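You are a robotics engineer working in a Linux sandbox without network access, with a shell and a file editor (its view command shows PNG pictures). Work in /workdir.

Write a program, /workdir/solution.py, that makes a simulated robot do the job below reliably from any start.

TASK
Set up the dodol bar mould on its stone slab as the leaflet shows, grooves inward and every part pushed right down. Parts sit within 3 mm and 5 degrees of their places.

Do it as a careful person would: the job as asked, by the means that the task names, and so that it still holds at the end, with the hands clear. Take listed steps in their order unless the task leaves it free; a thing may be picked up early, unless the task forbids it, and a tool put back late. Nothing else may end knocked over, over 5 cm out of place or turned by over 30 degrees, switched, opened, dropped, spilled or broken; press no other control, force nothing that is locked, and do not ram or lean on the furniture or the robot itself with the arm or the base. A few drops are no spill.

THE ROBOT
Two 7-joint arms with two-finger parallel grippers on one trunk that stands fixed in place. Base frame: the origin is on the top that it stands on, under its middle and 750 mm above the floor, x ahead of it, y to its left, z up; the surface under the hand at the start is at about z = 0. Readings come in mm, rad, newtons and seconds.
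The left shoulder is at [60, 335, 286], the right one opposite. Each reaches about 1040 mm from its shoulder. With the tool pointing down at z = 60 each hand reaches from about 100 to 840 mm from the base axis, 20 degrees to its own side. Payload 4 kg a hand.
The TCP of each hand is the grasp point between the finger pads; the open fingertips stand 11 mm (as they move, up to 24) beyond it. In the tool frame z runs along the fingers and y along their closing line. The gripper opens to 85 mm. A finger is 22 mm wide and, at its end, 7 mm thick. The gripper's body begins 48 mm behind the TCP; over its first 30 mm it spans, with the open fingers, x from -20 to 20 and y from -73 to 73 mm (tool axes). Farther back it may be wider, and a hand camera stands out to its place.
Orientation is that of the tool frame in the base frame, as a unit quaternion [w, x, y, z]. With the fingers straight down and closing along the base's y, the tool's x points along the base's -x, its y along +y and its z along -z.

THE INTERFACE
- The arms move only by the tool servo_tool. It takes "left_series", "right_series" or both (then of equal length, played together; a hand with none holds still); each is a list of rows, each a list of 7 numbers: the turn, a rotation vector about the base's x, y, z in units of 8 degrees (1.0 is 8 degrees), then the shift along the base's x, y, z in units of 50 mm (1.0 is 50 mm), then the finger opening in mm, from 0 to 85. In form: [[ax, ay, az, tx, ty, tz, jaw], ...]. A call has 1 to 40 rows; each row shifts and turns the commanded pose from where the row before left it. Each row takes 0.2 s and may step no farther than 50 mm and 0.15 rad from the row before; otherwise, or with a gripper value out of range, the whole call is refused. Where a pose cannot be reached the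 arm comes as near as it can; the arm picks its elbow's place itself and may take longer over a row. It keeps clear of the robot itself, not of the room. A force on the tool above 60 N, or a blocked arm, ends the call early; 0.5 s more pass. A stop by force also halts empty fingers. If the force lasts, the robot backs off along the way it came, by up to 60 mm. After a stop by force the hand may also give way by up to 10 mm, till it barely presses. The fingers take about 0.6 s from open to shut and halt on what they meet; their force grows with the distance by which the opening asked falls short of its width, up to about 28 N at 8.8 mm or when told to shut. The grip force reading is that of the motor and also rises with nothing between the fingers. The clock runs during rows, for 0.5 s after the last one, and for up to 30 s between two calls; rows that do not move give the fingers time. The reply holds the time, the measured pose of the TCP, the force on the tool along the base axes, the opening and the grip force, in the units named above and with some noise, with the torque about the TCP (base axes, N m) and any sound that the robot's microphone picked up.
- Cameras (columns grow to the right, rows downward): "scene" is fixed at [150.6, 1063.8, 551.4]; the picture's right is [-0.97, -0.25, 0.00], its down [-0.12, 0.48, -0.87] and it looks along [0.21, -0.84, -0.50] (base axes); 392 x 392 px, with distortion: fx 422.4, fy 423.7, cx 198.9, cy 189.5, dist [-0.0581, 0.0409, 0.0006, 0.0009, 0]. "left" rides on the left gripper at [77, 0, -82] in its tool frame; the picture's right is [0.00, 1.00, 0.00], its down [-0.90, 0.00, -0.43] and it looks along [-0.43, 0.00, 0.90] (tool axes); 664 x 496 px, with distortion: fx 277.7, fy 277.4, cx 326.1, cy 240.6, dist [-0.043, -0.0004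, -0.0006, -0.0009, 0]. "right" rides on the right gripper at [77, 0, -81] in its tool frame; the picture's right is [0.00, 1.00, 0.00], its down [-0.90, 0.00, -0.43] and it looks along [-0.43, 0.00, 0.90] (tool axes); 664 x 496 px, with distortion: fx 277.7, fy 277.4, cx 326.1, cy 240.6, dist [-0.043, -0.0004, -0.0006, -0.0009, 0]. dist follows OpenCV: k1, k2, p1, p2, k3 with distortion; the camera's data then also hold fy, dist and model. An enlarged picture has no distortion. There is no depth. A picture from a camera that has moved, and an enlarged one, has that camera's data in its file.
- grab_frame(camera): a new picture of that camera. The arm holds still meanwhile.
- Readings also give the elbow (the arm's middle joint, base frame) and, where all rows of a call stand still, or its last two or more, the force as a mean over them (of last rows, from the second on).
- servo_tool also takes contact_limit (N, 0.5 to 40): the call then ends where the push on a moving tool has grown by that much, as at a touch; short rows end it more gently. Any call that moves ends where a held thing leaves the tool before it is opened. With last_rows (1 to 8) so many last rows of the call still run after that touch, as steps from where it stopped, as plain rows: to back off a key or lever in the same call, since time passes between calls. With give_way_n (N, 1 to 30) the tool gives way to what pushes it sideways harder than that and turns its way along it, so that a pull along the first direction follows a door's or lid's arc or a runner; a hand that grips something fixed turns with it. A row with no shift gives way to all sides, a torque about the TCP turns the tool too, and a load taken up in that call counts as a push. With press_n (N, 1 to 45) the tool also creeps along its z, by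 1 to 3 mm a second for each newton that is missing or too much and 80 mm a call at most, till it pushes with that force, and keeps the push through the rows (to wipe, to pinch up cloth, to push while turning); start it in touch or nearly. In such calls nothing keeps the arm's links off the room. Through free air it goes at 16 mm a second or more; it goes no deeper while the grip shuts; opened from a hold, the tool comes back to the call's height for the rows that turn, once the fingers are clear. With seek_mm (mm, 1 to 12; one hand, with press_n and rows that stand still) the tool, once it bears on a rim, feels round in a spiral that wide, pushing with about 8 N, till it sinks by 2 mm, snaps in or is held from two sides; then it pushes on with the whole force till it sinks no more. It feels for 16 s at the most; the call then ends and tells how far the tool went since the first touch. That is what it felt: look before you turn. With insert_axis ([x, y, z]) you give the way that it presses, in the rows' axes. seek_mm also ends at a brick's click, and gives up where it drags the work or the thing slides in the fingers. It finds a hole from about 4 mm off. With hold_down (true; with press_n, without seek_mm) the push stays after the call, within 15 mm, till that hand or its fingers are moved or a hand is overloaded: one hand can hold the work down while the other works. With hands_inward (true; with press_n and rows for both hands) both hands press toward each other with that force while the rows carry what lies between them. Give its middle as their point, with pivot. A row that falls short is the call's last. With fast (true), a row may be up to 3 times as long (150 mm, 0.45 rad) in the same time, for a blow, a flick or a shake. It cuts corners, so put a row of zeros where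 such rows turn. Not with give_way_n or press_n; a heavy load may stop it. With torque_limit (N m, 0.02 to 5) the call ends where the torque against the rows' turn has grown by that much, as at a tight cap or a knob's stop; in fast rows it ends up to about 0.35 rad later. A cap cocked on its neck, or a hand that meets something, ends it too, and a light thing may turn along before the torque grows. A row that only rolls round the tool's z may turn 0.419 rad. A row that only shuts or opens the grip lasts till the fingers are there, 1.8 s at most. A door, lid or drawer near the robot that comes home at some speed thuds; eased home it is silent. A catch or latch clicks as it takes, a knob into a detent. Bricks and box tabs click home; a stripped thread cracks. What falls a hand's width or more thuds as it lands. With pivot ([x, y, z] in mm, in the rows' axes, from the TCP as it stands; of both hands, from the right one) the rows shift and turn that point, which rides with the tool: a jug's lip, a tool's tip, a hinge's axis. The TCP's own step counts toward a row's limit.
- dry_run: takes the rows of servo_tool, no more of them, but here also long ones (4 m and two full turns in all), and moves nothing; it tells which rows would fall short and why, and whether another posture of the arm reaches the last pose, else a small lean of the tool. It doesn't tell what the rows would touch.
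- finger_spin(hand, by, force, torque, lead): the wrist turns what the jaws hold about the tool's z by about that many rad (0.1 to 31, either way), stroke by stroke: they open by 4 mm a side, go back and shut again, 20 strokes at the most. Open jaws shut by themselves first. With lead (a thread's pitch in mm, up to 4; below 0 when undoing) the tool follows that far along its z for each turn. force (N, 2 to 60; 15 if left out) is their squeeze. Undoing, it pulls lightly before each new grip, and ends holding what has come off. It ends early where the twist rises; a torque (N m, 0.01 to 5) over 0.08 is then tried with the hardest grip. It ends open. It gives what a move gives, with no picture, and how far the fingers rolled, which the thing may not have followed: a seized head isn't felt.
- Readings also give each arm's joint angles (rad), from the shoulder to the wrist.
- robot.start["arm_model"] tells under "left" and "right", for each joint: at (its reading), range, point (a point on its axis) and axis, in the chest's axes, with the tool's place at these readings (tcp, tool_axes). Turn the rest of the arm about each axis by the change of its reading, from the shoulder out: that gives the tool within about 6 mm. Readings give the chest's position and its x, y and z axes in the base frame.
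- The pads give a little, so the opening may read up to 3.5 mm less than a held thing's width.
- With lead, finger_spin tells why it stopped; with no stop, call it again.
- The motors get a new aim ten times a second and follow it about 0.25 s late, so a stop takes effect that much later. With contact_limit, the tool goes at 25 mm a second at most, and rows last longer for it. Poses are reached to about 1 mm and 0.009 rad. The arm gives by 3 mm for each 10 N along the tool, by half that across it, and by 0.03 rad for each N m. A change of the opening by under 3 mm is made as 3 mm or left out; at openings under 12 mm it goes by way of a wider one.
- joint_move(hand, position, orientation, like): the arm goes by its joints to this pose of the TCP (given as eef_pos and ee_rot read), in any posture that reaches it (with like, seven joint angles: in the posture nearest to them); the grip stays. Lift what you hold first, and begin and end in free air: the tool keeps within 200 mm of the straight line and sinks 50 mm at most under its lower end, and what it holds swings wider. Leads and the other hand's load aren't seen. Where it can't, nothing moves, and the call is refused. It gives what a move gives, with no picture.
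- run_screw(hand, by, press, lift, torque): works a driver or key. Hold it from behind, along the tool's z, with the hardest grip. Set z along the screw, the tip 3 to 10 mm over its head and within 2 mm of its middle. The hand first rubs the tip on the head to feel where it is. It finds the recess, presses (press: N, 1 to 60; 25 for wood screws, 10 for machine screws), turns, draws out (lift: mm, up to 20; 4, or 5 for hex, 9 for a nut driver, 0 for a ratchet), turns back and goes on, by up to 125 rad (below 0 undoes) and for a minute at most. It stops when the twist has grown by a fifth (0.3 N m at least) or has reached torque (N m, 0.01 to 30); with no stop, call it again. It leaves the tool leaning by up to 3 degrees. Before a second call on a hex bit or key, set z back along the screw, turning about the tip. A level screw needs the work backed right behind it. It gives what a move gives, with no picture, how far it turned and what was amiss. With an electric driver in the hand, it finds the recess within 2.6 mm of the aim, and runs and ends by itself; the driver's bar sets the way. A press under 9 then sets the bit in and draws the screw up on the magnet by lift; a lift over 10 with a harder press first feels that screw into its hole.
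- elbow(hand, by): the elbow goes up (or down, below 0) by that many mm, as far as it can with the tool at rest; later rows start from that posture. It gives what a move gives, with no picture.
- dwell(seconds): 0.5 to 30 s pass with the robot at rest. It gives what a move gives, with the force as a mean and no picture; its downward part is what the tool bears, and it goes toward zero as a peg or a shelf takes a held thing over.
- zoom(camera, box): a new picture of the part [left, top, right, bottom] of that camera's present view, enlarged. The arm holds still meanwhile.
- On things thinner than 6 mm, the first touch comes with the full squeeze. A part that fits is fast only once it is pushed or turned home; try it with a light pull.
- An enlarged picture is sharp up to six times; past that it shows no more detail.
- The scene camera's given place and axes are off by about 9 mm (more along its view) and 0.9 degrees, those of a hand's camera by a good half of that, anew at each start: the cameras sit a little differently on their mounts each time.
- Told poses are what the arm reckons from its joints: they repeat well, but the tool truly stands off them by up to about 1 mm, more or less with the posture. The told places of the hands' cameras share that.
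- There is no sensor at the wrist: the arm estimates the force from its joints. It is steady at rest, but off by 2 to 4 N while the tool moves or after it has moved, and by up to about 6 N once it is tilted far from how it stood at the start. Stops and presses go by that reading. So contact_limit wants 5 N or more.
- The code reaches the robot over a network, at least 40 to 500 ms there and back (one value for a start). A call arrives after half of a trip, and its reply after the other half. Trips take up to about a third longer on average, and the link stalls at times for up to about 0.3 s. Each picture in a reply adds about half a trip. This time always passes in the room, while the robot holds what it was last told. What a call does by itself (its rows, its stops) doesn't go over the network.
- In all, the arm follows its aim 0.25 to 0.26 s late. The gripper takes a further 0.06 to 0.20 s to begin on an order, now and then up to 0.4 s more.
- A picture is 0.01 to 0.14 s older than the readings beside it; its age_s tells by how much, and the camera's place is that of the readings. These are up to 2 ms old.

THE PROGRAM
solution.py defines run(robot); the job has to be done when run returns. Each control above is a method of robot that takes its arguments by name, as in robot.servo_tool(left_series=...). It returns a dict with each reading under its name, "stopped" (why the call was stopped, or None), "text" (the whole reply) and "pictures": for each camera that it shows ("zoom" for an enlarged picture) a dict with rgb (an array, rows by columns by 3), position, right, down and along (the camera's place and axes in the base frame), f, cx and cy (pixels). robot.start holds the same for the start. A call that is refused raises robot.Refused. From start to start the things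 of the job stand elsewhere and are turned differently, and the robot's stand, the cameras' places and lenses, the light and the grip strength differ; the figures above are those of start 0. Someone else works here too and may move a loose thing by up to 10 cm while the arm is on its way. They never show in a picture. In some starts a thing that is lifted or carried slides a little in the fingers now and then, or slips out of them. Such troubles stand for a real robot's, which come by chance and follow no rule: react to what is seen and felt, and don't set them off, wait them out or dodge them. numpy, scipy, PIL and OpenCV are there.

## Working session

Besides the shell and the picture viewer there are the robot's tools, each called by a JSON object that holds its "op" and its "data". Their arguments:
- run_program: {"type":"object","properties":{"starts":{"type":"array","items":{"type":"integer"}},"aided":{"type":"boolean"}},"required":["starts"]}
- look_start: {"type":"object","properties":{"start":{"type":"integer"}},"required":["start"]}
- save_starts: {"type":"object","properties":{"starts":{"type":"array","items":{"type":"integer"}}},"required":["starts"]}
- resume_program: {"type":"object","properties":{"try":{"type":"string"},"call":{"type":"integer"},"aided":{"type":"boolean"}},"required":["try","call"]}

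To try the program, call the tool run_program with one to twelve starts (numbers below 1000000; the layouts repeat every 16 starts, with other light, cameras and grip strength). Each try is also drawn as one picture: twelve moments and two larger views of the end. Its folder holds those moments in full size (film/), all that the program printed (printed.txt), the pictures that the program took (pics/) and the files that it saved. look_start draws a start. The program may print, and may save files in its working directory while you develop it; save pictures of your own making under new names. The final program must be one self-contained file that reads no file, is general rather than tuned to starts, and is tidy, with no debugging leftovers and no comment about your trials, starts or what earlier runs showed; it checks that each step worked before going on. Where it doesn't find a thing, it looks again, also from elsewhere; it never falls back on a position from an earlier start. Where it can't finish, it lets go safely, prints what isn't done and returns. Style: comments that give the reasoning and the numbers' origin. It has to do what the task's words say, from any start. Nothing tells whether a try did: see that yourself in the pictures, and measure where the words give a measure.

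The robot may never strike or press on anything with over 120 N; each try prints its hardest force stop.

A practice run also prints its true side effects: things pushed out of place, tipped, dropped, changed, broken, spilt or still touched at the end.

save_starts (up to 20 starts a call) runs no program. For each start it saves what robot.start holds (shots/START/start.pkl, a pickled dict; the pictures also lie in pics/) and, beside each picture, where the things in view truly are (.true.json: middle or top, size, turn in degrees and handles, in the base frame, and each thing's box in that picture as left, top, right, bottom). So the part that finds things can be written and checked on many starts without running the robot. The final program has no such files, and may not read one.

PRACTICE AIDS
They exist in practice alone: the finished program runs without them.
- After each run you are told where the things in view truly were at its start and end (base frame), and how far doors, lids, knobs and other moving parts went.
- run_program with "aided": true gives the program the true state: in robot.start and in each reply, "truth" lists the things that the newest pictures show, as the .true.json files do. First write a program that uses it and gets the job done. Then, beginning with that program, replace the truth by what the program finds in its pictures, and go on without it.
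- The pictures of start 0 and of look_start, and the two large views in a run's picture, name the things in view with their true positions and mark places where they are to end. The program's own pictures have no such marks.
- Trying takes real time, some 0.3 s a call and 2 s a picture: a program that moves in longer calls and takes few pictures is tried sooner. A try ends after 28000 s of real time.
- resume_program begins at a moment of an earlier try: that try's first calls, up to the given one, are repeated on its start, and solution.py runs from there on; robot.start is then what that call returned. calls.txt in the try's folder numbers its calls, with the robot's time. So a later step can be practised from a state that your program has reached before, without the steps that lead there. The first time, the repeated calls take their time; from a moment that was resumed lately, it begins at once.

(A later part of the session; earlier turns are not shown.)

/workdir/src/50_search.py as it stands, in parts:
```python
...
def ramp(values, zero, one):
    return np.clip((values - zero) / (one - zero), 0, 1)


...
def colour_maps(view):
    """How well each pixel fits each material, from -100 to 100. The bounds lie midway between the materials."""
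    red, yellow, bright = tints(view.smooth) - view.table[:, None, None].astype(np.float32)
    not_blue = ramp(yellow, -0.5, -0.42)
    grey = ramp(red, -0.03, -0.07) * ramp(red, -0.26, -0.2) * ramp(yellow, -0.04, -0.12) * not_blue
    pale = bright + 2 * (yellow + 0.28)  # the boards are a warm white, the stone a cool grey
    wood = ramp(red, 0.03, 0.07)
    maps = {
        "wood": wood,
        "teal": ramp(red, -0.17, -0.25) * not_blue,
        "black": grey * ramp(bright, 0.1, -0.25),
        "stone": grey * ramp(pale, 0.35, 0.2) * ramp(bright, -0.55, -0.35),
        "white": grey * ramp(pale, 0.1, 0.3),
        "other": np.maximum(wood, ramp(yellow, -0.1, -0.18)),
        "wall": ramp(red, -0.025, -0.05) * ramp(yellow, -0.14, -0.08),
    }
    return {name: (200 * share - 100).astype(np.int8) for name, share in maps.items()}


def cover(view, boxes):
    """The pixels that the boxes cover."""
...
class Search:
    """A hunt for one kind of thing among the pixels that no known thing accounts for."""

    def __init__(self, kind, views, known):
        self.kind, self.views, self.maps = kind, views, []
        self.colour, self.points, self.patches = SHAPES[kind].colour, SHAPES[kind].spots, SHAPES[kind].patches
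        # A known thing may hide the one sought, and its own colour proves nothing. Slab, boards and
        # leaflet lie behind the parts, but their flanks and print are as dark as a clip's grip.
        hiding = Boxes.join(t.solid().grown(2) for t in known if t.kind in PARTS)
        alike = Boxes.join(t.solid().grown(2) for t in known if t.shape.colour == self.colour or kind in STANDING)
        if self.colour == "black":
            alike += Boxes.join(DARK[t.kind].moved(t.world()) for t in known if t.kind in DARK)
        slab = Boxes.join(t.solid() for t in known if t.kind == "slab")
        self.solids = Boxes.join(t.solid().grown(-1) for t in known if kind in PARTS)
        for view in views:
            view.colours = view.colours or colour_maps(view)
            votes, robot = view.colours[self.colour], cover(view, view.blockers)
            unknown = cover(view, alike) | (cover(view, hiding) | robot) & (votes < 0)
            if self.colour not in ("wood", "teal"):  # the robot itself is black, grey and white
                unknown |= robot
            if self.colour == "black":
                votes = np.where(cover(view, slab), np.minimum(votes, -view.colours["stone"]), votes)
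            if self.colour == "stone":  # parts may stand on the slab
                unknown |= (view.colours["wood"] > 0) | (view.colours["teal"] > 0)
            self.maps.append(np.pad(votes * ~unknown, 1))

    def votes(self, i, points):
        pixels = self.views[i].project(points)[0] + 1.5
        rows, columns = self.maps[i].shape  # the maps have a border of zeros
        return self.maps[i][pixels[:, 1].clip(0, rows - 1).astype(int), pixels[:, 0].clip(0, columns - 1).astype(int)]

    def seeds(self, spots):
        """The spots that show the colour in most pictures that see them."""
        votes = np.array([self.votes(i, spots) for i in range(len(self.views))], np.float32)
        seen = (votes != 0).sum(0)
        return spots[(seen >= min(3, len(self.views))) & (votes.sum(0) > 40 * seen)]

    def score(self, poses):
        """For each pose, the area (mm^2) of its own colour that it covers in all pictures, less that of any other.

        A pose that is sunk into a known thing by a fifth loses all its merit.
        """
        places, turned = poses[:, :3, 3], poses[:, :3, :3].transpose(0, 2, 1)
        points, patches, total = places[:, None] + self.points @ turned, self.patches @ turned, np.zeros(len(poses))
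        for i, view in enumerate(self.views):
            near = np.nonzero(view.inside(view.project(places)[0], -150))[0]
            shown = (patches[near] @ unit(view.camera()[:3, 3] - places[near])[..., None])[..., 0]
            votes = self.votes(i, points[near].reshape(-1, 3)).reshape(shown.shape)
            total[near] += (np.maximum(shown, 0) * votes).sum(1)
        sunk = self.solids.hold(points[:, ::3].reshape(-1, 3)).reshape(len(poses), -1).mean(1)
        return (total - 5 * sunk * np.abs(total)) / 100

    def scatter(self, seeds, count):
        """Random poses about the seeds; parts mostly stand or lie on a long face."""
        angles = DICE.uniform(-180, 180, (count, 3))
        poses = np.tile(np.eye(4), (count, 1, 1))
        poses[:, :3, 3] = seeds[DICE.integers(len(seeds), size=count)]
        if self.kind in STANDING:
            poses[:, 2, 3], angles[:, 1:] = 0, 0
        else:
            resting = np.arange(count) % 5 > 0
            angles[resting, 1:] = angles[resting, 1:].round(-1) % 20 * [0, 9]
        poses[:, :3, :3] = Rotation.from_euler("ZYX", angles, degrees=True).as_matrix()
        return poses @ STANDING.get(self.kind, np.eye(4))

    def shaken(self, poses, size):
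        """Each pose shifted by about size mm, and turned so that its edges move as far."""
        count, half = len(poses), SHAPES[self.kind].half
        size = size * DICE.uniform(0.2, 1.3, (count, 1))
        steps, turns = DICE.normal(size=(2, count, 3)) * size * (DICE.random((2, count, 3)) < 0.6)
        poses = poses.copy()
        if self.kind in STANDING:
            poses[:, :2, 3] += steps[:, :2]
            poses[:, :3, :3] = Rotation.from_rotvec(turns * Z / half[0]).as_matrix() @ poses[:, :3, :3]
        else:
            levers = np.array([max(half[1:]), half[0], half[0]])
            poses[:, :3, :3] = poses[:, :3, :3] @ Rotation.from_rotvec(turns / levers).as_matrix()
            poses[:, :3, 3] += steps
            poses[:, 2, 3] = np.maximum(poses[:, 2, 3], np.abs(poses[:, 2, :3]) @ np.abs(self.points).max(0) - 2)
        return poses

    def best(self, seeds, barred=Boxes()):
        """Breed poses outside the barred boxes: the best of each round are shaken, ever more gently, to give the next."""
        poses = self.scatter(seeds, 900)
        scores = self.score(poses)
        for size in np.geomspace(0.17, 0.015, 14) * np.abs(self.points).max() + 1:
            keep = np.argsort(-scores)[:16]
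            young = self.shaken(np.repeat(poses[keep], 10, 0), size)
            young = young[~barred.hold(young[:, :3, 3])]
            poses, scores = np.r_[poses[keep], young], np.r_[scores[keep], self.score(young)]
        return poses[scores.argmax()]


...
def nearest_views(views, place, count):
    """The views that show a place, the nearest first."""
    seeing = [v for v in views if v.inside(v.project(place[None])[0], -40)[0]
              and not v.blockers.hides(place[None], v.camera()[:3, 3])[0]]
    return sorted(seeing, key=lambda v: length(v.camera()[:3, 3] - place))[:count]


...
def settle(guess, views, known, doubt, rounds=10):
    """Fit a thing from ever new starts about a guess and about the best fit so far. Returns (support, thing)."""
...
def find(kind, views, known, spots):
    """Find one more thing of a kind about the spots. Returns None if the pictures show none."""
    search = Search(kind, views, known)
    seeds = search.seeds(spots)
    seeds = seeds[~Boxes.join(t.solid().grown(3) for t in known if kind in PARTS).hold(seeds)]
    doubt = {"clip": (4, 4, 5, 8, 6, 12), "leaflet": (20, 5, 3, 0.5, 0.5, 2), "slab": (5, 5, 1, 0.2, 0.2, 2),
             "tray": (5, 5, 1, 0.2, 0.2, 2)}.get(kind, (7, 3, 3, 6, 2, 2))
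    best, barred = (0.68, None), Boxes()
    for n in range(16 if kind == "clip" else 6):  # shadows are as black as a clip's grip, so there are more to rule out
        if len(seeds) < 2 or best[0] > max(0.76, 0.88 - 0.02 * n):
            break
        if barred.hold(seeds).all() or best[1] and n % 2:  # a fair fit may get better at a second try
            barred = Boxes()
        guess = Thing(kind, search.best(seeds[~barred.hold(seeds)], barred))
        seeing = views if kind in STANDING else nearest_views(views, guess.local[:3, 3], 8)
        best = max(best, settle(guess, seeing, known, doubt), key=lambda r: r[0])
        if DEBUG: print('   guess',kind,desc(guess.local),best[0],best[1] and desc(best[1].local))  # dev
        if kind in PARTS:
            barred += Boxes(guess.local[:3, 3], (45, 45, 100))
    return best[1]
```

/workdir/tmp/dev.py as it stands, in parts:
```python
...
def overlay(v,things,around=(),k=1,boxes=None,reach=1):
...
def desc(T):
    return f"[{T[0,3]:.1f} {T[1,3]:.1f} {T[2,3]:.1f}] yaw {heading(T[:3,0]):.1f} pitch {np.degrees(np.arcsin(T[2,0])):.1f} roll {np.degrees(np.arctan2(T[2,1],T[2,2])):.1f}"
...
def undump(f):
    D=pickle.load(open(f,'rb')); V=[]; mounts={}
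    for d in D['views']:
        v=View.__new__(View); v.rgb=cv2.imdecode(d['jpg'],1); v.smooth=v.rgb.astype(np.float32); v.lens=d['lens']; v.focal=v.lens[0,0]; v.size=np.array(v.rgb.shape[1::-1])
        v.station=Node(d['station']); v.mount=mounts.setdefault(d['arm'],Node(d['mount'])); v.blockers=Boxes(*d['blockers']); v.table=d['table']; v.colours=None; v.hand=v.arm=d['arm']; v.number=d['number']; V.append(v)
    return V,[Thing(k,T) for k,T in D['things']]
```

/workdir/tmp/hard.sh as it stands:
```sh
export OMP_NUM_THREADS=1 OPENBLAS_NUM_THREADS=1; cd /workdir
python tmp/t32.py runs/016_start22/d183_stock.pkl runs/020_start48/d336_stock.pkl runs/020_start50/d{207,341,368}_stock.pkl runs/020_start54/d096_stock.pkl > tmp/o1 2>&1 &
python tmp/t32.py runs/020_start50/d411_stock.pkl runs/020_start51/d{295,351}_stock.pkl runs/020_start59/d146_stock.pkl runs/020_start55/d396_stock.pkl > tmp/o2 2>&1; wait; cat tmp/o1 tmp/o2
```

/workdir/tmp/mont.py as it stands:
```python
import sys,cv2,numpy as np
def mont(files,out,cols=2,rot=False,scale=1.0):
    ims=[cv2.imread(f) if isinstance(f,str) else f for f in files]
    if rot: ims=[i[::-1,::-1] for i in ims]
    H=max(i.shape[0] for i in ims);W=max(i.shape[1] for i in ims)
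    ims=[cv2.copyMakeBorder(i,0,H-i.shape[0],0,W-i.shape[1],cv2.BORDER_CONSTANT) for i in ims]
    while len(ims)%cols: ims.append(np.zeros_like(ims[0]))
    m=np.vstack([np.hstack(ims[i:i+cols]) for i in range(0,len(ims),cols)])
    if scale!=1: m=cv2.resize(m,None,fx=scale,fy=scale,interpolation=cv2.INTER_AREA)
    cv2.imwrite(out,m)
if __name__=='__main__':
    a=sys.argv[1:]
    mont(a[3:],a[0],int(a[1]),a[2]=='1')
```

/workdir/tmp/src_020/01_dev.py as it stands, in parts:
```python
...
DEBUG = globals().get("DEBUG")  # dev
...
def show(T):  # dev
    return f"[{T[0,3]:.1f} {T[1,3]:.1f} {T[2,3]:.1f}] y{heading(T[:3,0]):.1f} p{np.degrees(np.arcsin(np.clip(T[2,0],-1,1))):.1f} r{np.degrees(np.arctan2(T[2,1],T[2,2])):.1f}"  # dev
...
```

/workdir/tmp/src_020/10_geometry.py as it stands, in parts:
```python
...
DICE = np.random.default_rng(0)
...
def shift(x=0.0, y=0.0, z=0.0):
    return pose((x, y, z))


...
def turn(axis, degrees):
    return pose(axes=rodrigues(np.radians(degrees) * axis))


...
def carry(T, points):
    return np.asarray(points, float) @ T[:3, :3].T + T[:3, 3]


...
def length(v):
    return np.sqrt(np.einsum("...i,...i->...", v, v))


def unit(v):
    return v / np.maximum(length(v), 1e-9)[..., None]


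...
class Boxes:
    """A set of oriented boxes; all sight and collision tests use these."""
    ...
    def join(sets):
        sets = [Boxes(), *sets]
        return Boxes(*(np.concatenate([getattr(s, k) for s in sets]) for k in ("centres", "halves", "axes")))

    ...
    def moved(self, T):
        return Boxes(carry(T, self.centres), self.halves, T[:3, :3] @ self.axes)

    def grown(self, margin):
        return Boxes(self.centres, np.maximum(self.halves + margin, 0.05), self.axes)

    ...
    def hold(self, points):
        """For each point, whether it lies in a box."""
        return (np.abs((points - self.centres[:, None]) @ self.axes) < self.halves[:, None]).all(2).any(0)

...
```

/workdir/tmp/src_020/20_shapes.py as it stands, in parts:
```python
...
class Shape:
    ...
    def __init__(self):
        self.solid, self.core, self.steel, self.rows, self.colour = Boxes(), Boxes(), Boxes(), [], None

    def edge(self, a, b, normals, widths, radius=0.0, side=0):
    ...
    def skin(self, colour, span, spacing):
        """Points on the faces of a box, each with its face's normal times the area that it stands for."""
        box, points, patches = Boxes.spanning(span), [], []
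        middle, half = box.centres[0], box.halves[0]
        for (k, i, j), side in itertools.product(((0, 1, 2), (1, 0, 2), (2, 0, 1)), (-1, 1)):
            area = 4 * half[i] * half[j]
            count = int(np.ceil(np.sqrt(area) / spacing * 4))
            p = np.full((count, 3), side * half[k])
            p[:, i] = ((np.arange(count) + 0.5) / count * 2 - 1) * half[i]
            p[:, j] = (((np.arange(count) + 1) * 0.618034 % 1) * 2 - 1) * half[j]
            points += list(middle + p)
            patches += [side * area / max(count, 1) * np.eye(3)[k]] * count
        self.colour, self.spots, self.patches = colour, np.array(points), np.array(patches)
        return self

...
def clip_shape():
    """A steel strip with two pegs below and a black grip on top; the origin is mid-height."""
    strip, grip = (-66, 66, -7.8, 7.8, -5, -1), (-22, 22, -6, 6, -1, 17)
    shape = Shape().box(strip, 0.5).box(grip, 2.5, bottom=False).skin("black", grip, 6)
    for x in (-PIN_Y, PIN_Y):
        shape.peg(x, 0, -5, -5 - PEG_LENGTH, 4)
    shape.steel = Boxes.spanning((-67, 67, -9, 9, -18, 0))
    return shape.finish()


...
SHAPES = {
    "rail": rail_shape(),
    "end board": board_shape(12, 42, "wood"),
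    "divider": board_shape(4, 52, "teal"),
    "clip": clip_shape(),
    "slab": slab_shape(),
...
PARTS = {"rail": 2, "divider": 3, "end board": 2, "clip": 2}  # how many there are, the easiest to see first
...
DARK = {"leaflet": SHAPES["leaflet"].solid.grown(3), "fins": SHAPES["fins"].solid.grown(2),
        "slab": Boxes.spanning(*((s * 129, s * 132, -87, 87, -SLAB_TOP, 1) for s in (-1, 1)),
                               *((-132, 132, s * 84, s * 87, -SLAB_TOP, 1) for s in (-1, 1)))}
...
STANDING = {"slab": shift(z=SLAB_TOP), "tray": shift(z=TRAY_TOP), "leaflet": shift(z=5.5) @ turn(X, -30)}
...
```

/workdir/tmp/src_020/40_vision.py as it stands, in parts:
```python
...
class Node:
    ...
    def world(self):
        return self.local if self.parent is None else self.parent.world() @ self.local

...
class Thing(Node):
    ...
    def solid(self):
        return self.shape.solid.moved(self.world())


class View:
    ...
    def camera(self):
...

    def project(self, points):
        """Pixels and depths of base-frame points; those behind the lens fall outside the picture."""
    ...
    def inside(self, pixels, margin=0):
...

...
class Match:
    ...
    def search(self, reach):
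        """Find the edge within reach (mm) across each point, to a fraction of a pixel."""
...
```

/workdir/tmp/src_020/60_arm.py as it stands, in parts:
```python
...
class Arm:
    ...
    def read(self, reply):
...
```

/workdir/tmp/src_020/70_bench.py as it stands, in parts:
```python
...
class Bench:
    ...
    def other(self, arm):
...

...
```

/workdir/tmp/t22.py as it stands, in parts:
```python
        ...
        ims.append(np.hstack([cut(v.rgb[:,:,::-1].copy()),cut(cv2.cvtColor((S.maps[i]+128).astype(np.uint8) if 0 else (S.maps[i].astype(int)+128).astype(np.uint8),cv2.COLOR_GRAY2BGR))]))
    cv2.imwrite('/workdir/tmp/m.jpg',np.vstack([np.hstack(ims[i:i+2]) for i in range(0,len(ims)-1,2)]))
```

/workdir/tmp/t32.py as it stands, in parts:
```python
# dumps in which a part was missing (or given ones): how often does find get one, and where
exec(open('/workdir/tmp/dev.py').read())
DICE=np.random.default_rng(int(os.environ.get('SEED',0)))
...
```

```bash
cd /workdir; export OMP_NUM_THREADS=1; cat > tmp/t33.py <<'E'
exec(open('/workdir/tmp/dev.py').read())
V,T=undump(sys.argv[1]); kind=sys.argv[2]; x,y,z,yw,pi,ro=eval(sys.argv[3]); P=shift(x,y,z)@turn(Z,yw)@turn(Y,-pi)@turn(X,ro); p=P[:3,3]
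T=[t for t in T if not(t.kind==kind and length(t.local[:3,3]-p)<8)]
S=Search(kind,V,T); sh,t=settle(Thing(kind,P),nearest_views(V,p,8),T,(2,2,2,3,2,2),rounds=2); print(sh,show(t.local),'colour score',S.score(t.local[None]))
spots=DICE.uniform((0,T[0].local[1,3]-570,0),(700,T[0].local[1,3]+650,90),(150000,3)); seeds=S.seeds(spots); seeds=seeds[~Boxes.join(t.solid().grown(3) for t in T).hold(seeds)]
print('seeds',len(seeds),'near',(length(seeds-carry(t.local,8*Z))<25).sum())
barred=Boxes()
for i in range(8):
    if barred.hold(seeds).all(): break
    G=S.best(seeds[~barred.hold(seeds)],barred); print(show(G),S.score(G[None]).round()); barred+=Boxes(G[:3,3],(45,45,100))
ims=[]
for v in nearest_views(V,p,8):
    c=v.project(p[None])[0][0]; i=V.index(v)
    cut=lambda im,k:cv2.getRectSubPix(im,(200*k//1,150*k),tuple(map(float,c*k)))
    m=cv2.resize(cut(cv2.cvtColor((S.maps[i].astype(int)+128).astype(np.uint8),cv2.COLOR_GRAY2BGR),1),(200,150))
    ims.append(np.vstack([cut(overlay(v,[t],T,k=2),2)[:,50:350],np.pad(m,((0,0),(50,50),(0,0)))]))
ims+=[ims[0]*0]*(8-len(ims))
cv2.imwrite('/workdir/tmp/m.jpg',np.vstack([np.hstack(ims[:4]),np.hstack(ims[4:])]))
E
python tmp/t33.py runs/020_start51/d351_stock.pkl clip "(491.5,32.5,15.7,81,2.7,93)"
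```

```text
0.7245060654639885 [491.6 33.2 15.6] y81.1 p0.0 r91.9 colour score [-4367.22]
seeds 469 near 6
[425.2 -204.9 63.4] y95.7 p-0.3 r103.3 [4577.]
[306.3 -220.3 36.4] y-84.7 p-2.4 r0.8 [5012.]
[507.6 -15.6 12.4] y140.3 p-1.6 r97.9 [4224.]
[351.4 -235.7 30.3] y94.0 p4.1 r-14.3 [3800.]
[434.0 -252.9 34.1] y170.6 p-5.4 r82.2 [2300.]
[356.5 -189.4 66.8] y122.4 p79.5 r-83.0 [1918.]
[476.9 -194.1 33.5] y85.7 p-4.7 r-25.5 [1546.]
[483.3 -244.8 62.0] y154.5 p65.1 r165.2 [652.]
```

View /workdir/tmp/m.jpg

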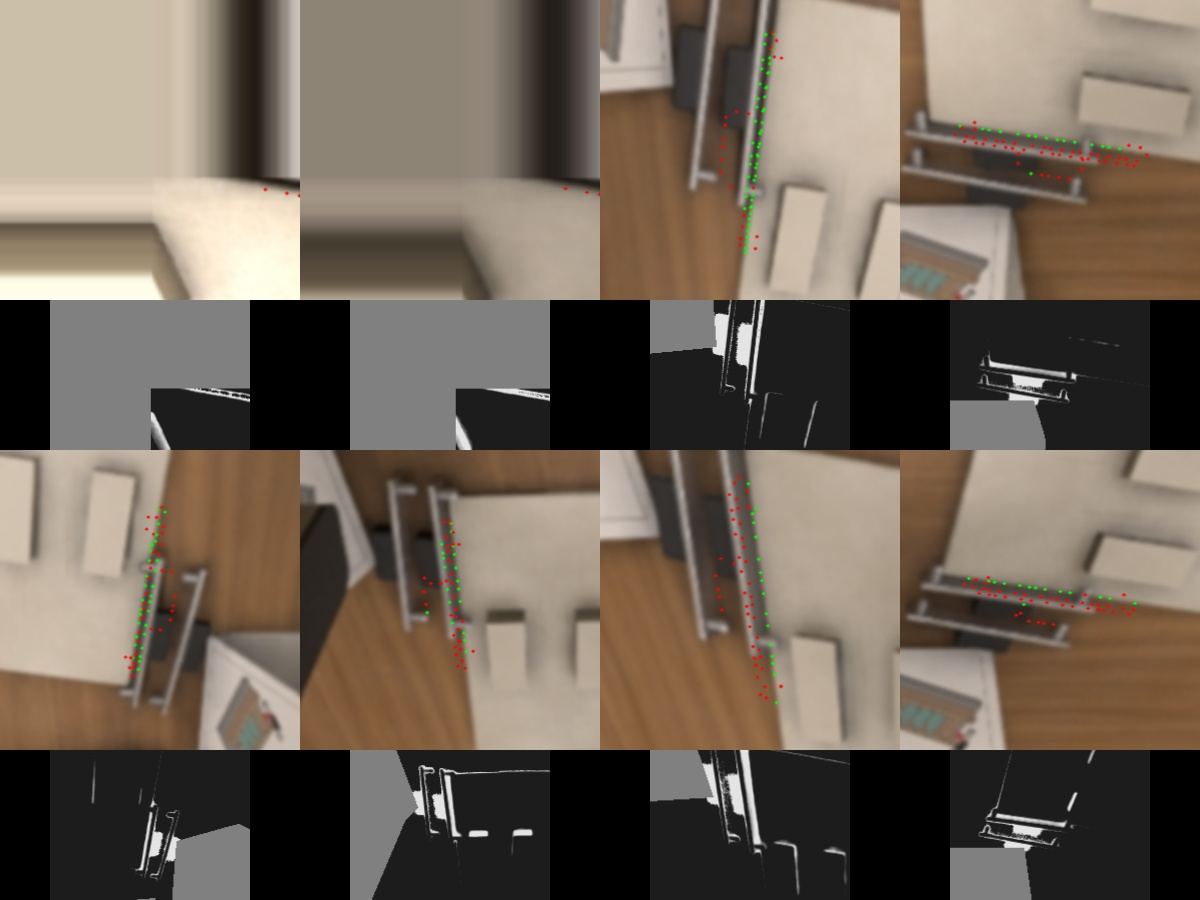

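```bash
cd /workdir; export OMP_NUM_THREADS=1; python - <<'E'
p='/workdir/src/50_search.py'; s=open(p).read()
s=s.replace('''        sunk = self.solids.hold(points[:, ::3].reshape(-1, 3)).reshape(len(poses), -1).mean(1)
''','''        sunk = self.solids.hold((places[:, None] + self.probes @ turned).reshape(-1, 3)).reshape(len(poses), -1).mean(1)
''')
s=s.replace('''        self.colour, self.points, self.patches = SHAPES[kind].colour, SHAPES[kind].spots, SHAPES[kind].patches
''','''        shape = SHAPES[kind]
        self.colour, self.points, self.patches = shape.colour, shape.spots, shape.patches
        self.probes = shape.points[shape.ranks < 35 / len(shape.ranks)]
''')
s=s.replace('''        best = max(best, settle(guess, seeing, known, doubt), key=lambda r: r[0])
        if DEBUG: print('   guess',kind,desc(guess.local),best[0],best[1] and desc(best[1].local))  # dev
''','''        share, thing = settle(guess, seeing, known, doubt)
        if search.score(thing.local[None])[0] < 0:  # the fit has slid off the colour, along some edge
            share *= 0.85
        best = max(best, (share, thing), key=lambda r: r[0])
        if DEBUG: print('   guess',kind,show(guess.local),search.score(guess.local[None]).round(),'->',round(share,2),show(thing.local),search.score(thing.local[None]).round())  # dev
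''')
open(p,'w').write(s)
E
(DEBUG=1 N=1 python tmp/t32.py runs/020_start55/d396_stock.pkl runs/020_start50/d368_stock.pkl > tmp/o1 &  DEBUG=1 N=1 python tmp/t32.py runs/020_start51/d351_stock.pkl > tmp/o2; wait); cut -c1-150 tmp/o1 tmp/o2
```

```text
   guess clip [361.9 -219.2 34.8] y-173.5 p-0.2 r82.8 [3139.] -> 0.38 [359.1 -212.1 43.9] y-178.8 p1.5 r-5.5 [917.]
   guess clip [416.7 15.8 40.9] y-26.2 p-7.8 r25.9 [2227.] -> 0.32 [420.0 29.0 39.2] y-30.1 p-2.2 r91.3 [1586.]
   guess clip [407.3 -207.0 39.0] y-63.5 p5.2 r97.6 [1765.] -> 0.27 [424.2 -199.5 61.2] y-71.6 p-6.9 r89.6 [-45.]
   guess clip [452.0 -52.8 46.6] y-93.6 p-5.2 r162.3 [1408.] -> 0.67 [449.4 -53.7 43.1] y-92.3 p1.3 r179.2 [-1336.]
   guess clip [346.4 -94.2 41.2] y-90.5 p4.5 r41.1 [1592.] -> 0.33 [337.9 -87.9 38.4] y-88.4 p1.2 r-2.4 [-319.]
   guess clip [393.0 -41.6 82.5] y162.6 p-9.8 r162.3 [1531.] -> 0.31 [400.5 -27.4 77.9] y161.5 p6.5 r-79.6 [457.]
   guess clip [509.1 -689.6 34.3] y-10.8 p10.9 r67.7 [1411.] -> 0.38 [507.3 -696.5 25.3] y-8.7 p-2.2 r-2.0 [1297.]
   guess clip [448.1 -136.8 38.1] y88.5 p-3.4 r-10.2 [1421.] -> 0.64 [446.5 -138.6 42.0] y87.9 p0.6 r-178.6 [-985.]
   guess clip [337.9 -139.9 35.5] y-91.4 p-3.0 r6.2 [1214.] -> 0.34 [326.2 -138.1 56.1] y-82.9 p8.4 r-93.0 [-1514.]
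   guess clip [345.4 -36.0 40.0] y84.6 p-0.9 r-13.2 [1015.] -> 0.34 [329.4 -36.2 49.3] y83.0 p-3.4 r92.3 [-1324.]
   guess clip [481.1 -605.0 63.2] y-179.5 p-4.2 r41.3 [775.] -> 0.29 [481.7 -608.2 56.1] y-179.2 p-3.1 r-138.0 [-2061.]
   guess clip [399.1 -155.6 59.0] y99.1 p8.6 r44.3 [816.] -> 0.31 [421.2 -156.6 65.1] y91.7 p-4.3 r95.2 [-82.]
   guess clip [650.4 -600.0 63.0] y147.5 p13.4 r13.9 [393.] -> 0.18 [647.0 -601.1 57.7] y154.3 p13.7 r-169.3 [-2180.]
   guess clip [634.6 553.6 64.8] y174.2 p-3.1 r125.5 [428.] -> 0.31 [635.6 561.1 46.6] y163.6 p3.3 r-178.2 [-2691.]
   guess clip [696.2 526.9 38.7] y150.5 p29.5 r111.3 [-70.] -> 0.33 [694.0 533.9 44.4] y151.5 p32.7 r20.9 [-2554.]
   guess clip [649.9 430.1 75.7] y-130.8 p24.9 r68.7 [-123.] -> 0.18 [653.5 425.9 74.6] y-129.6 p26.2 r-114.9 [-616.]
start55/d396 clip [None] 23s
   guess clip [335.6 -39.8 74.9] y96.1 p0.4 r98.7 [3805.] -> 0.38 [337.5 -43.2 75.2] y102.5 p-5.2 r82.8 [2353.]
   guess clip [268.2 -32.1 76.6] y102.1 p20.7 r-119.1 [4384.] -> 0.84 [261.1 -28.4 65.4] y116.9 p23.5 r-14.8 [3479.]
start50/d368 clip ['[261.1 -28.4 65.4] y116.9 p23.5 r-14.8 0.84'] 7s
   guess clip [435.3 -198.2 75.4] y-98.4 p1.8 r150.2 [4603.] -> 0.33 [421.1 -196.2 67.4] y-92.4 p-0.3 r-88.4 [1646.]
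   guess clip [439.4 -243.4 77.3] y-116.8 p-4.3 r110.8 [2644.] -> 0.29 [421.0 -234.8 77.5] y-107.5 p0.1 r81.5 [129.]
   guess clip [495.6 -8.9 27.7] y111.7 p52.3 r174.7 [2635.] -> 0.35 [501.0 1.0 37.0] y108.8 p-4.6 r-92.8 [-332.]
   guess clip [307.4 -212.0 64.9] y97.5 p22.4 r177.5 [3957.] -> 0.33 [295.5 -210.8 50.6] y96.9 p0.1 r99.4 [-10063.]
   guess clip [384.9 -195.5 66.4] y94.7 p17.4 r67.6 [2213.] -> 0.32 [379.3 -200.9 59.6] y93.9 p10.7 r-125.3 [-3716.]
   guess clip [352.6 -242.2 32.4] y-75.4 p-1.0 r3.4 [2323.] -> 0.37 [339.7 -249.3 36.1] y-82.7 p-17.6 r-96.7 [424.]
   guess clip [492.8 -246.2 35.8] y-58.7 p-8.5 r104.1 [1021.] -> 0.33 [475.3 -255.7 58.8] y-59.5 p5.0 r99.7 [-7.]
   guess clip [482.1 -176.6 47.7] y76.6 p12.4 r-109.8 [1143.] -> 0.38 [481.9 -180.0 57.7] y77.4 p18.9 r-113.2 [671.]
   guess clip [542.0 425.9 42.1] y69.9 p-43.7 r-64.7 [-1128.] -> 0.15 [535.7 430.5 52.3] y69.3 p0.2 r-179.9 [-2128.]
   guess clip [679.3 401.4 17.9] y43.6 p-33.9 r101.1 [-1458.] -> 0.29 [690.8 386.4 44.0] y47.1 p-43.3 r-78.2 [-1571.]
   guess clip [436.1 -214.6 72.7] y-97.1 p-1.8 r155.0 [4425.] -> 0.34 [417.5 -214.2 62.9] y-90.3 p10.4 r96.6 [-1128.]
   guess clip [485.7 -4.5 25.7] y-91.9 p-39.5 r-116.0 [2717.] -> 0.59 [488.6 -3.5 27.0] y-90.6 p-7.8 r-84.5 [1110.]
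   guess clip [306.0 -206.9 35.4] y95.1 p-2.2 r-11.7 [3133.] -> 0.39 [312.5 -204.2 38.9] y94.2 p3.0 r-104.8 [479.]
   guess clip [384.1 -189.8 63.0] y65.2 p0.2 r102.5 [2274.] -> 0.37 [398.6 -196.4 60.0] y66.1 p-4.2 r-86.4 [243.]
   guess clip [351.0 -241.8 36.1] y-84.8 p-3.8 r9.8 [2955.] -> 0.34 [361.4 -243.0 31.0] y-82.6 p0.6 r-93.2 [-11670.]
   guess clip [537.7 -13.6 10.2] y-91.3 p15.2 r87.9 [2648.] -> 0.8 [519.5 -9.6 7.8] y-98.1 p-3.0 r-93.5 [858.]
start51/d351 clip ['[519.5 -9.6 7.8] y-98.1 p-3.0 r-93.5 0.80'] 32s
```

```bash
cd /workdir; export OMP_NUM_THREADS=1; grep -n "\.colour\b\|\.spots\|\.patches\|\.maps\|\.votes" src/*.py | grep -v "^src/50"; python - <<'E'
p='/workdir/src/20_shapes.py'; s=open(p).read()
s=s.replace('''        self.solid, self.core, self.steel, self.rows, self.colour = Boxes(), Boxes(), Boxes(), [], None
''','''        self.solid, self.core, self.steel, self.rows, self.skins = Boxes(), Boxes(), Boxes(), [], {}
''')
s=s.replace('''        self.colour, self.spots, self.patches = colour, np.array(points), np.array(patches)
''','''        self.skins[colour] = np.array(points), np.array(patches)
''')
s=s.replace('''.skin("black", grip, 6)
''','''.skin("black", grip, 6).skin("steel", strip, 9)
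''')
open(p,'w').write(s)
p='/workdir/src/50_search.py'; s=open(p).read()
s=s.replace('''        "black": grey * ramp(bright, 0.1, -0.25),
''','''        "black": grey * ramp(bright, 0.1, -0.25),
        "steel": grey,  # it mirrors what is round it, so it may be of any brightness
''')
a=s.index('    def __init__(self, kind, views, known):'); b=s.index('    def scatter(')
s=s[:a]+'''    def __init__(self, kind, views, known):
        self.kind, self.views, self.known, self.shape = kind, views, known, SHAPES[kind]
        self.colour = next(iter(self.shape.skins))  # the one that tells it best
        self.maps = {colour: [np.pad(self.evidence(view, colour), 1) for view in views] for colour in self.shape.skins}
        self.solids = Boxes.join(t.solid().grown(-1) for t in known if kind in PARTS)
        self.probes = self.shape.points[self.shape.ranks < 35 / len(self.shape.ranks)]

    def evidence(self, view, colour):
        """The colour's map, with 0 wherever a known thing accounts for what the pixel shows."""
        def covered(kinds, margin=0):
            return cover(view, Boxes.join(t.solid().grown(margin) for t in self.known if t.kind in kinds))

        view.colours = view.colours or colour_maps(view)
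        votes, robot = view.colours[colour], cover(view, view.blockers)
        # A known thing may hide the one sought, and its own colour proves nothing.
        unknown = (covered(PARTS, 2) | robot) & (votes < 0)
        unknown |= covered([kind for kind in SHAPES if colour in SHAPES[kind].skins or self.kind in STANDING], 2)
        if colour not in ("wood", "teal"):  # the robot itself is black, grey and white
            unknown |= robot
        if colour == "black":  # so are the flanks of slab and fins, and the leaflet's print
            unknown |= cover(view, Boxes.join(DARK[t.kind].moved(t.world()) for t in self.known if t.kind in DARK))
            votes = np.where(covered(["slab"]), np.minimum(votes, -view.colours["stone"]), votes)
        if colour == "steel":  # it stands out only against the table and the coloured parts
            unknown |= covered(SHAPES, 3) & ~covered(PARTS, -1.5) & (votes > 0)
        if colour == "stone":  # parts may stand on the slab
            unknown |= (view.colours["wood"] > 0) | (view.colours["teal"] > 0)
        return votes * ~unknown

    def votes(self, colour, i, points):
        pixels, votes = self.views[i].project(points)[0] + 1.5, self.maps[colour][i]
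        rows, columns = votes.shape  # the maps have a border of zeros
        return votes[pixels[:, 1].clip(0, rows - 1).astype(int), pixels[:, 0].clip(0, columns - 1).astype(int)]

    def seeds(self, spots):
        """The spots that show the colour in most pictures that see them."""
        votes = np.array([self.votes(self.colour, i, spots) for i in range(len(self.views))], np.float32)
        seen = (votes != 0).sum(0)
        return spots[(seen >= min(3, len(self.views))) & (votes.sum(0) > 40 * seen)]

    def score(self, poses):
        """For each pose, the area (mm^2) of its own colours that it covers in all pictures, less that of any other."""
        places, turned, total = poses[:, :3, 3], poses[:, :3, :3].transpose(0, 2, 1), np.zeros(len(poses))
        for colour, (points, patches) in self.shape.skins.items():
            points, patches = places[:, None] + points @ turned, patches @ turned
            for i, view in enumerate(self.views):
                near = np.nonzero(view.inside(view.project(places)[0], -150))[0]
                shown = (patches[near] @ unit(view.camera()[:3, 3] - places[near])[..., None])[..., 0]
                votes = self.votes(colour, i, points[near].reshape(-1, 3)).reshape(shown.shape)
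                total[near] += (np.maximum(shown, 0) * votes).sum(1) / 100
        sunk = self.solids.hold((places[:, None] + self.probes @ turned).reshape(-1, 3)).reshape(len(poses), -1)
        return total - 5 * sunk.mean(1) * np.abs(total)  # sunk into known things by a fifth, it has no merit left

'''+s[b:]
s=s.replace('''        count, half = len(poses), SHAPES[self.kind].half
''','''        count, half = len(poses), self.shape.half
''')
s=s.replace('''np.abs(poses[:, 2, :3]) @ np.abs(self.points).max(0) - 2)''','''-(poses[:, 2, :3] @ self.probes.T).min(1) - 2)''')
s=s.replace('''np.geomspace(0.17, 0.015, 14) * np.abs(self.points).max() + 1''','''np.geomspace(0.17, 0.015, 14) * self.shape.half.max() + 1''')
open(p,'w').write(s)
E
(DEBUG=1 N=2 python tmp/t32.py runs/020_start55/d396_stock.pkl runs/020_start50/d368_stock.pkl > tmp/o1 &  DEBUG=1 N=2 python tmp/t32.py runs/020_start51/d351_stock.pkl > tmp/o2; wait); cut -c1-150 tmp/o1 tmp/o2 | head -50
```

```text
src/20_shapes.py:22:        self.solid, self.core, self.steel, self.rows, self.colour = Boxes(), Boxes(), Boxes(), [], None
src/20_shapes.py:77:        self.colour, self.spots, self.patches = colour, np.array(points), np.array(patches)
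   guess clip [503.2 -714.3 30.3] y-18.1 p0.5 r109.0 [5277.] -> 0.4 [500.9 -721.8 15.3] y-13.0 p-2.6 r-1.5 [243.]
   guess clip [507.4 -666.7 44.7] y-0.7 p-0.8 r133.7 [3906.] -> 0.34 [507.3 -674.1 32.3] y-2.6 p0.1 r0.5 [-1855.]
   guess clip [412.8 -42.0 77.4] y96.9 p-9.3 r-6.5 [3871.] -> 0.37 [417.9 -43.8 76.5] y96.0 p2.7 r-177.8 [1562.]
   guess clip [491.6 -620.5 64.8] y177.0 p-1.7 r104.4 [3011.] -> 0.3 [492.0 -613.6 56.4] y177.2 p0.4 r2.0 [-3050.]
   guess clip [402.0 19.1 47.0] y-62.9 p44.1 r-167.8 [7368.] -> 0.53 [398.9 10.8 52.7] y-63.2 p42.8 r-80.1 [3260.]
   guess clip [372.0 -217.6 34.8] y166.8 p-1.3 r104.6 [3405.] -> 0.33 [375.7 -200.5 60.4] y162.3 p-5.1 r-93.3 [-1034.]
   guess clip [334.9 -113.5 82.1] y89.0 p-2.6 r42.8 [2892.] -> 0.41 [327.1 -116.3 88.6] y90.2 p-0.1 r-86.7 [-1583.]
   guess clip [449.3 -97.3 37.3] y-92.0 p-4.2 r5.5 [1515.] -> 0.65 [448.0 -94.9 42.4] y-91.7 p-1.5 r174.7 [-1007.]
   guess clip [409.5 -159.6 70.4] y-102.3 p-9.3 r141.4 [1750.] -> 0.36 [415.0 -161.7 68.7] y-101.1 p-28.4 r74.7 [577.]
   guess clip [650.4 -616.3 67.3] y148.4 p11.8 r101.6 [2165.] -> 0.19 [661.1 -596.3 60.9] y149.8 p10.6 r102.0 [-1943.]
   guess clip [335.1 -158.7 77.0] y-87.3 p-1.2 r-7.2 [1831.] -> 0.37 [334.5 -154.9 87.3] y-86.7 p4.5 r173.9 [154.]
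   guess clip [341.4 -54.8 36.6] y-91.7 p-1.6 r5.3 [1758.] -> 0.32 [338.4 -48.8 41.5] y-91.2 p12.6 r97.7 [-169.]
   guess clip [635.4 588.9 75.7] y20.6 p-56.1 r-76.0 [1969.] -> 0.21 [633.7 598.2 71.2] y16.7 p-0.6 r-0.5 [340.]
   guess clip [403.8 -91.4 70.5] y70.6 p7.4 r22.5 [1781.] -> 0.22 [414.0 -91.9 74.1] y68.2 p-0.3 r-87.5 [-159.]
   guess clip [618.3 541.8 101.2] y71.1 p-57.8 r-24.9 [1480.] -> 0.1 [633.0 543.1 104.9] y73.2 p1.5 r84.7 [-726.]
   guess clip [355.0 -9.6 53.8] y137.5 p-33.2 r-49.6 [128.] -> 0.3 [356.3 -7.0 65.9] y150.9 p-43.1 r-37.9 [-2723.]
   guess clip [403.8 11.4 51.9] y114.0 p-37.9 r153.6 [7071.] -> 0.5 [403.9 11.3 52.9] y114.3 p-36.4 r152.7 [6931.]
   guess clip [508.8 -682.9 41.0] y8.9 p3.7 r76.4 [4466.] -> 0.38 [509.8 -690.3 29.2] y10.1 p1.2 r-2.0 [193.]
   guess clip [412.8 -45.4 76.0] y-82.8 p2.7 r3.4 [4032.] -> 0.38 [440.6 -41.7 77.3] y-86.2 p-7.3 r92.0 [-1895.]
   guess clip [494.4 -634.8 60.5] y-4.8 p-2.4 r69.3 [3181.] -> 0.24 [492.9 -653.8 65.0] y-3.6 p-3.2 r-89.0 [-1075.]
   guess clip [373.0 -216.9 35.5] y165.4 p-1.4 r92.4 [3260.] -> 0.33 [369.2 -236.9 43.1] y166.7 p-11.8 r85.2 [-2236.]
   guess clip [337.3 -100.3 86.6] y-92.4 p10.9 r-29.0 [2848.] -> 0.43 [340.2 -100.3 97.1] y-91.8 p4.8 r162.2 [727.]
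   guess clip [336.1 -151.1 81.2] y-90.5 p-2.2 r-25.1 [2255.] -> 0.43 [333.0 -150.0 90.9] y-91.9 p-3.2 r-86.5 [521.]
   guess clip [652.1 -617.3 66.1] y151.2 p12.2 r112.3 [2167.] -> 0.24 [649.8 -617.8 62.1] y152.6 p-1.2 r90.8 [579.]
   guess clip [449.8 -98.0 36.9] y-91.6 p-3.4 r6.5 [1571.] -> 0.66 [447.9 -99.3 42.5] y-91.7 p-1.5 r179.3 [-1131.]
   guess clip [407.8 -169.0 68.3] y69.5 p11.7 r-161.7 [1507.] -> 0.27 [415.4 -173.5 63.1] y71.6 p-1.1 r79.7 [-21.]
   guess clip [404.3 -95.9 38.0] y76.3 p-1.3 r24.7 [1658.] -> 0.26 [417.9 -94.9 40.9] y81.8 p-2.3 r-89.4 [-242.]
   guess clip [340.7 -54.9 36.2] y88.3 p-4.8 r-4.2 [1622.] -> 0.34 [337.1 -50.5 47.0] y87.9 p2.2 r7.5 [-375.]
   guess clip [630.3 567.3 107.6] y67.6 p10.4 r-22.0 [1474.] -> 0.14 [633.6 567.8 103.4] y58.9 p12.5 r160.4 [696.]
   guess clip [355.1 -9.0 39.3] y146.6 p-8.9 r2.2 [307.] -> 0.31 [360.0 -2.3 42.8] y148.4 p1.4 r-94.0 [-263.]
   guess clip [677.7 601.3 39.5] y-82.4 p1.3 r37.6 [1241.] -> 0.18 [691.8 602.6 28.1] y-83.5 p-6.0 r89.4 [-1254.]
   guess clip [686.6 545.3 38.5] y-136.9 p25.1 r50.3 [141.] -> 0.18 [680.7 553.2 42.2] y-134.9 p26.0 r-38.8 [-1438.]
start55/d396 clip [None, None] 27s
   guess clip [259.9 -28.5 73.0] y-66.6 p-15.3 r-12.4 [15349.] -> 0.96 [261.4 -28.0 64.8] y-63.0 p-23.1 r4.7 [12284.]
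   guess clip [259.1 -30.2 74.8] y-66.9 p-6.4 r167.2 [14808.] -> 0.54 [270.5 -29.2 81.8] y-56.1 p10.3 r83.0 [5249.]
   guess clip [265.0 -75.3 74.8] y-79.9 p3.1 r177.5 [5920.] -> 0.4 [264.1 -73.8 70.8] y-85.2 p-10.7 r-84.3 [1337.]
   guess clip [344.3 -32.0 72.6] y-90.1 p3.1 r170.7 [4517.] -> 0.38 [334.6 -31.6 69.8] y-82.6 p1.2 r-81.3 [0.]
   guess clip [411.1 -25.8 34.2] y-78.1 p1.4 r110.7 [2160.] -> 0.29 [413.8 -30.1 34.3] y-71.0 p-0.1 r-67.5 [-1986.]
   guess clip [213.4 -41.2 32.7] y-63.9 p0.4 r105.4 [3233.] -> 0.4 [218.0 -43.8 39.0] y-71.6 p0.8 r79.2 [0.]
   guess clip [311.5 -90.5 34.3] y163.9 p0.5 r86.1 [845.] -> 0.31 [321.1 -91.8 35.7] y-178.1 p-3.9 r-0.4 [-316.]
   guess clip [357.2 -77.7 59.4] y-13.3 p0.8 r-108.1 [543.] -> 0.3 [355.7 -88.3 59.5] y3.8 p23.1 r61.9 [-1699.]
   guess clip [400.5 19.4 32.1] y-79.0 p6.5 r103.3 [5.] -> 0.3 [407.6 16.6 38.4] y-79.3 p26.9 r-77.6 [-8562.]
   guess clip [259.5 -28.7 73.0] y-67.2 p-14.9 r-16.8 [15203.] -> 0.96 [261.5 -28.1 65.3] y-63.0 p-22.3 r3.7 [12428.]
start50/d368 clip ['[261.4 -28.0 64.8] y-63.0 p-23.1 r4.7 0.96', '[261.5 -28.1 65.3] y-63.0 p-22.3 r3.7 0.96'] 10s
   guess clip [522.1 -9.4 10.9] y76.7 p-4.1 r51.6 [7558.] -> 0.75 [519.5 -9.5 16.5] y78.3 p0.3 r79.4 [6461.]
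   guess clip [435.1 -214.9 73.4] y-87.0 p-5.1 r166.7 [4301.] -> 0.39 [429.8 -213.1 70.0] y-86.8 p-4.0 r-179.5 [2362.]
   guess clip [521.6 -9.6 11.9] y77.3 p-2.8 r53.9 [7501.] -> 0.81 [519.0 -9.3 9.1] y78.0 p0.8 r95.8 [4773.]
   guess clip [432.4 -211.7 76.7] y-104.2 p-3.6 r159.1 [4235.] -> 0.26 [422.0 -208.9 68.4] y-102.9 p0.4 r-84.0 [-543.]
   guess clip [521.9 -9.1 11.1] y76.0 p-4.5 r50.3 [7582.] -> 0.81 [519.3 -9.8 7.4] y78.3 p-2.4 r92.1 [4698.]
   guess clip [436.6 -211.8 76.2] y-87.7 p0.7 r115.8 [4040.] -> 0.42 [426.7 -211.1 77.0] y-85.0 p-0.9 r-172.0 [2658.]
```

```bash
cd /workdir; export OMP_NUM_THREADS=1; python - <<'E'
p='/workdir/src/50_search.py'; s=open(p).read()
s=s.replace('''            levers = np.array([max(half[1:]), half[0], half[0]])
            poses[:, :3, :3] = poses[:, :3, :3] @ Rotation.from_rotvec(turns / levers).as_matrix()
''','''            turns /= [max(half[1:]), half[0], half[0]]
            turns[::5, 0] = DICE.uniform(-np.pi, np.pi, len(turns[::5]))  # the outline changes little with the roll
            poses[:, :3, :3] = poses[:, :3, :3] @ Rotation.from_rotvec(turns).as_matrix()
''')
s=s.replace('''        if barred.hold(seeds).all() or best[1] and n % 2:  # a fair fit may get better at a second try
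''','''        if barred.hold(seeds).all() or n % (2 if best[1] else 5) == 0:  # a second try at the same place may fit better
''')
open(p,'w').write(s)
E
time bash tmp/hard.sh
```

```text
start22/d183 clip ['[388.4 157.6 25.3] y-75.2 p-0.0 r-0.3 0.93', '[388.4 157.6 25.3] y-75.2 p-0.0 r-0.3 0.93', '[388.4 157.6 25.3] y-75.2 p-0.0 r-0.2 0.93'] 7s
start48/d336 clip ['[410.5 398.7 30.0] y-14.2 p-3.6 r1.5 0.88', '[410.3 398.7 23.8] y165.7 p4.0 r-179.7 0.78', '[410.5 398.7 29.9] y165.7 p3.8 r0.7 0.89'] 6s
start50/d207 clip ['[261.0 -35.6 63.9] y-73.3 p-20.5 r-0.9 0.92', '[260.9 -35.4 63.5] y106.5 p21.2 r1.0 0.93', '[260.8 -35.5 63.4] y106.5 p21.4 r-0.3 0.93'] 11s
start50/d341 clip ['[261.4 -28.0 65.0] y-63.1 p-22.9 r4.6 0.96', '[261.5 -28.3 65.8] y-63.0 p-21.7 r2.7 0.94', '[261.4 -28.2 66.0] y-63.1 p-21.6 r4.3 0.94'] 6s
start50/d368 clip ['[261.5 -28.1 65.1] y-63.1 p-22.7 r4.1 0.96', '[261.4 -27.9 64.8] y-63.0 p-23.2 r5.0 0.96', '[259.0 -29.1 64.8] y113.1 p23.1 r6.9 0.69'] 21s
start54/d096 end board [None, '[438.3 -236.2 54.5] y-78.6 p27.2 r88.9 0.88', '[438.3 -236.2 54.5] y-78.6 p27.2 r88.9 0.88'] 6s
start50/d411 clip ['[258.0 -20.9 67.4] y-62.4 p-26.5 r6.3 0.95', None, '[258.0 -20.9 67.4] y117.5 p26.6 r-6.1 0.94'] 13s
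start51/d295 clip ['[488.9 1.0 11.5] y-95.9 p-3.1 r-94.5 0.89', '[489.4 1.5 11.3] y-95.9 p-2.3 r-92.1 0.87', '[490.4 1.9 11.9] y78.5 p-0.4 r106.6 0.86'] 7s
start51/d351 clip ['[519.6 -10.2 15.3] y78.7 p2.3 r78.8 0.88', '[518.7 -9.7 9.3] y79.0 p-0.0 r96.6 0.80', None] 26s
start59/d146 divider ['[287.3 -350.2 25.8] y81.9 p-0.4 r88.2 0.98', None, None] 4s
start55/d396 clip ['[400.4 16.5 48.7] y113.2 p-37.6 r31.7 0.88', '[400.5 16.6 48.8] y113.2 p-37.6 r32.8 0.92', '[400.3 16.6 48.5] y113.2 p-37.6 r31.0 0.89'] 14s
real	3m15.791s
user	5m57.748s
sys	0m4.320s
```

```bash
cd /workdir; export OMP_NUM_THREADS=1; DEBUG=1 N=2 python tmp/t32.py runs/020_start59/d146_stock.pkl | cut -c1-150; sed -i 's/S.maps\[i\]/S.maps[S.colour][i]/g' tmp/t33.py tmp/t22.py; python tmp/t33.py runs/020_start59/d146_stock.pkl divider "(287.3,-350.2,25.8,81.9,0,88)"
```

```text
   guess divider [309.5 -320.9 28.3] y44.1 p-16.6 r77.3 [62975.] -> 0.28 [310.3 -320.0 32.6] y46.0 p-15.7 r78.5 [60393.]
   guess divider [290.2 -366.0 14.4] y63.1 p-5.2 r88.0 [50674.] -> 0.47 [298.0 -354.6 21.9] y59.8 p-2.5 r89.0 [56601.]
   guess divider [-34.8 -61.3 104.2] y58.4 p-36.6 r-35.2 [17617.] -> 0.38 [-32.9 -58.9 104.6] y57.6 p-0.5 r-4.0 [14145.]
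   guess divider [321.4 -275.9 50.6] y122.6 p29.7 r-28.6 [11378.] -> 0.17 [327.2 -281.8 48.9] y122.5 p-0.2 r2.9 [3005.]
   guess divider [578.2 4.9 82.7] y-9.3 p-51.0 r-82.5 [-0.] -> 0.33 [579.4 5.4 84.3] y-9.5 p-0.0 r92.6 [-45160.]
   guess divider [311.2 -329.0 24.8] y-127.9 p16.0 r93.3 [62759.] -> 0.64 [315.3 -325.4 22.2] y-120.9 p0.3 r88.7 [58077.]
   guess divider [311.1 -330.3 22.8] y-128.3 p14.5 r96.2 [62802.] -> 0.67 [315.3 -325.3 22.9] y-121.6 p0.2 r88.9 [57962.]
   guess divider [285.9 -375.5 10.2] y67.4 p-0.9 r89.7 [40424.] -> 0.32 [287.8 -375.5 17.8] y62.7 p-1.1 r82.3 [31023.]
   guess divider [315.3 -285.3 44.6] y-139.3 p-3.5 r-15.1 [18586.] -> 0.21 [313.5 -287.3 43.4] y-137.9 p-3.3 r-13.5 [18942.]
   guess divider [-47.0 -67.1 90.5] y-131.7 p17.2 r35.7 [18436.] -> 0.28 [-43.6 -66.0 88.1] y-132.9 p18.1 r36.7 [15070.]
   guess divider [0.2 -50.7 116.5] y49.4 p-25.7 r-28.2 [11985.] -> 0.38 [3.0 -46.9 115.6] y49.4 p0.9 r-2.0 [9973.]
   guess divider [311.1 -328.1 25.3] y-127.9 p13.9 r96.6 [62881.] -> 0.65 [315.4 -325.3 22.9] y-121.2 p0.2 r88.3 [57755.]
start59/d146 divider [None, None] 6s
0.8370955747153077 [287.3 -350.2 25.9] y81.9 p-0.2 r87.7 colour score [56527.28]
seeds 660 near 83
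[309.5 -320.9 28.3] y44.1 p-16.6 r77.3 [62975.]
[287.1 -366.0 13.3] y77.5 p-4.4 r91.2 [49350.]
[-26.1 -61.4 104.3] y-117.7 p13.9 r25.3 [16612.]
[323.9 -275.5 42.7] y57.5 p13.0 r8.2 [8971.]
[570.3 11.0 94.4] y-7.4 p-59.3 r-89.7 [-0.]
[527.6 132.8 95.0] y24.3 p-51.2 r111.3 [-7081.]
```

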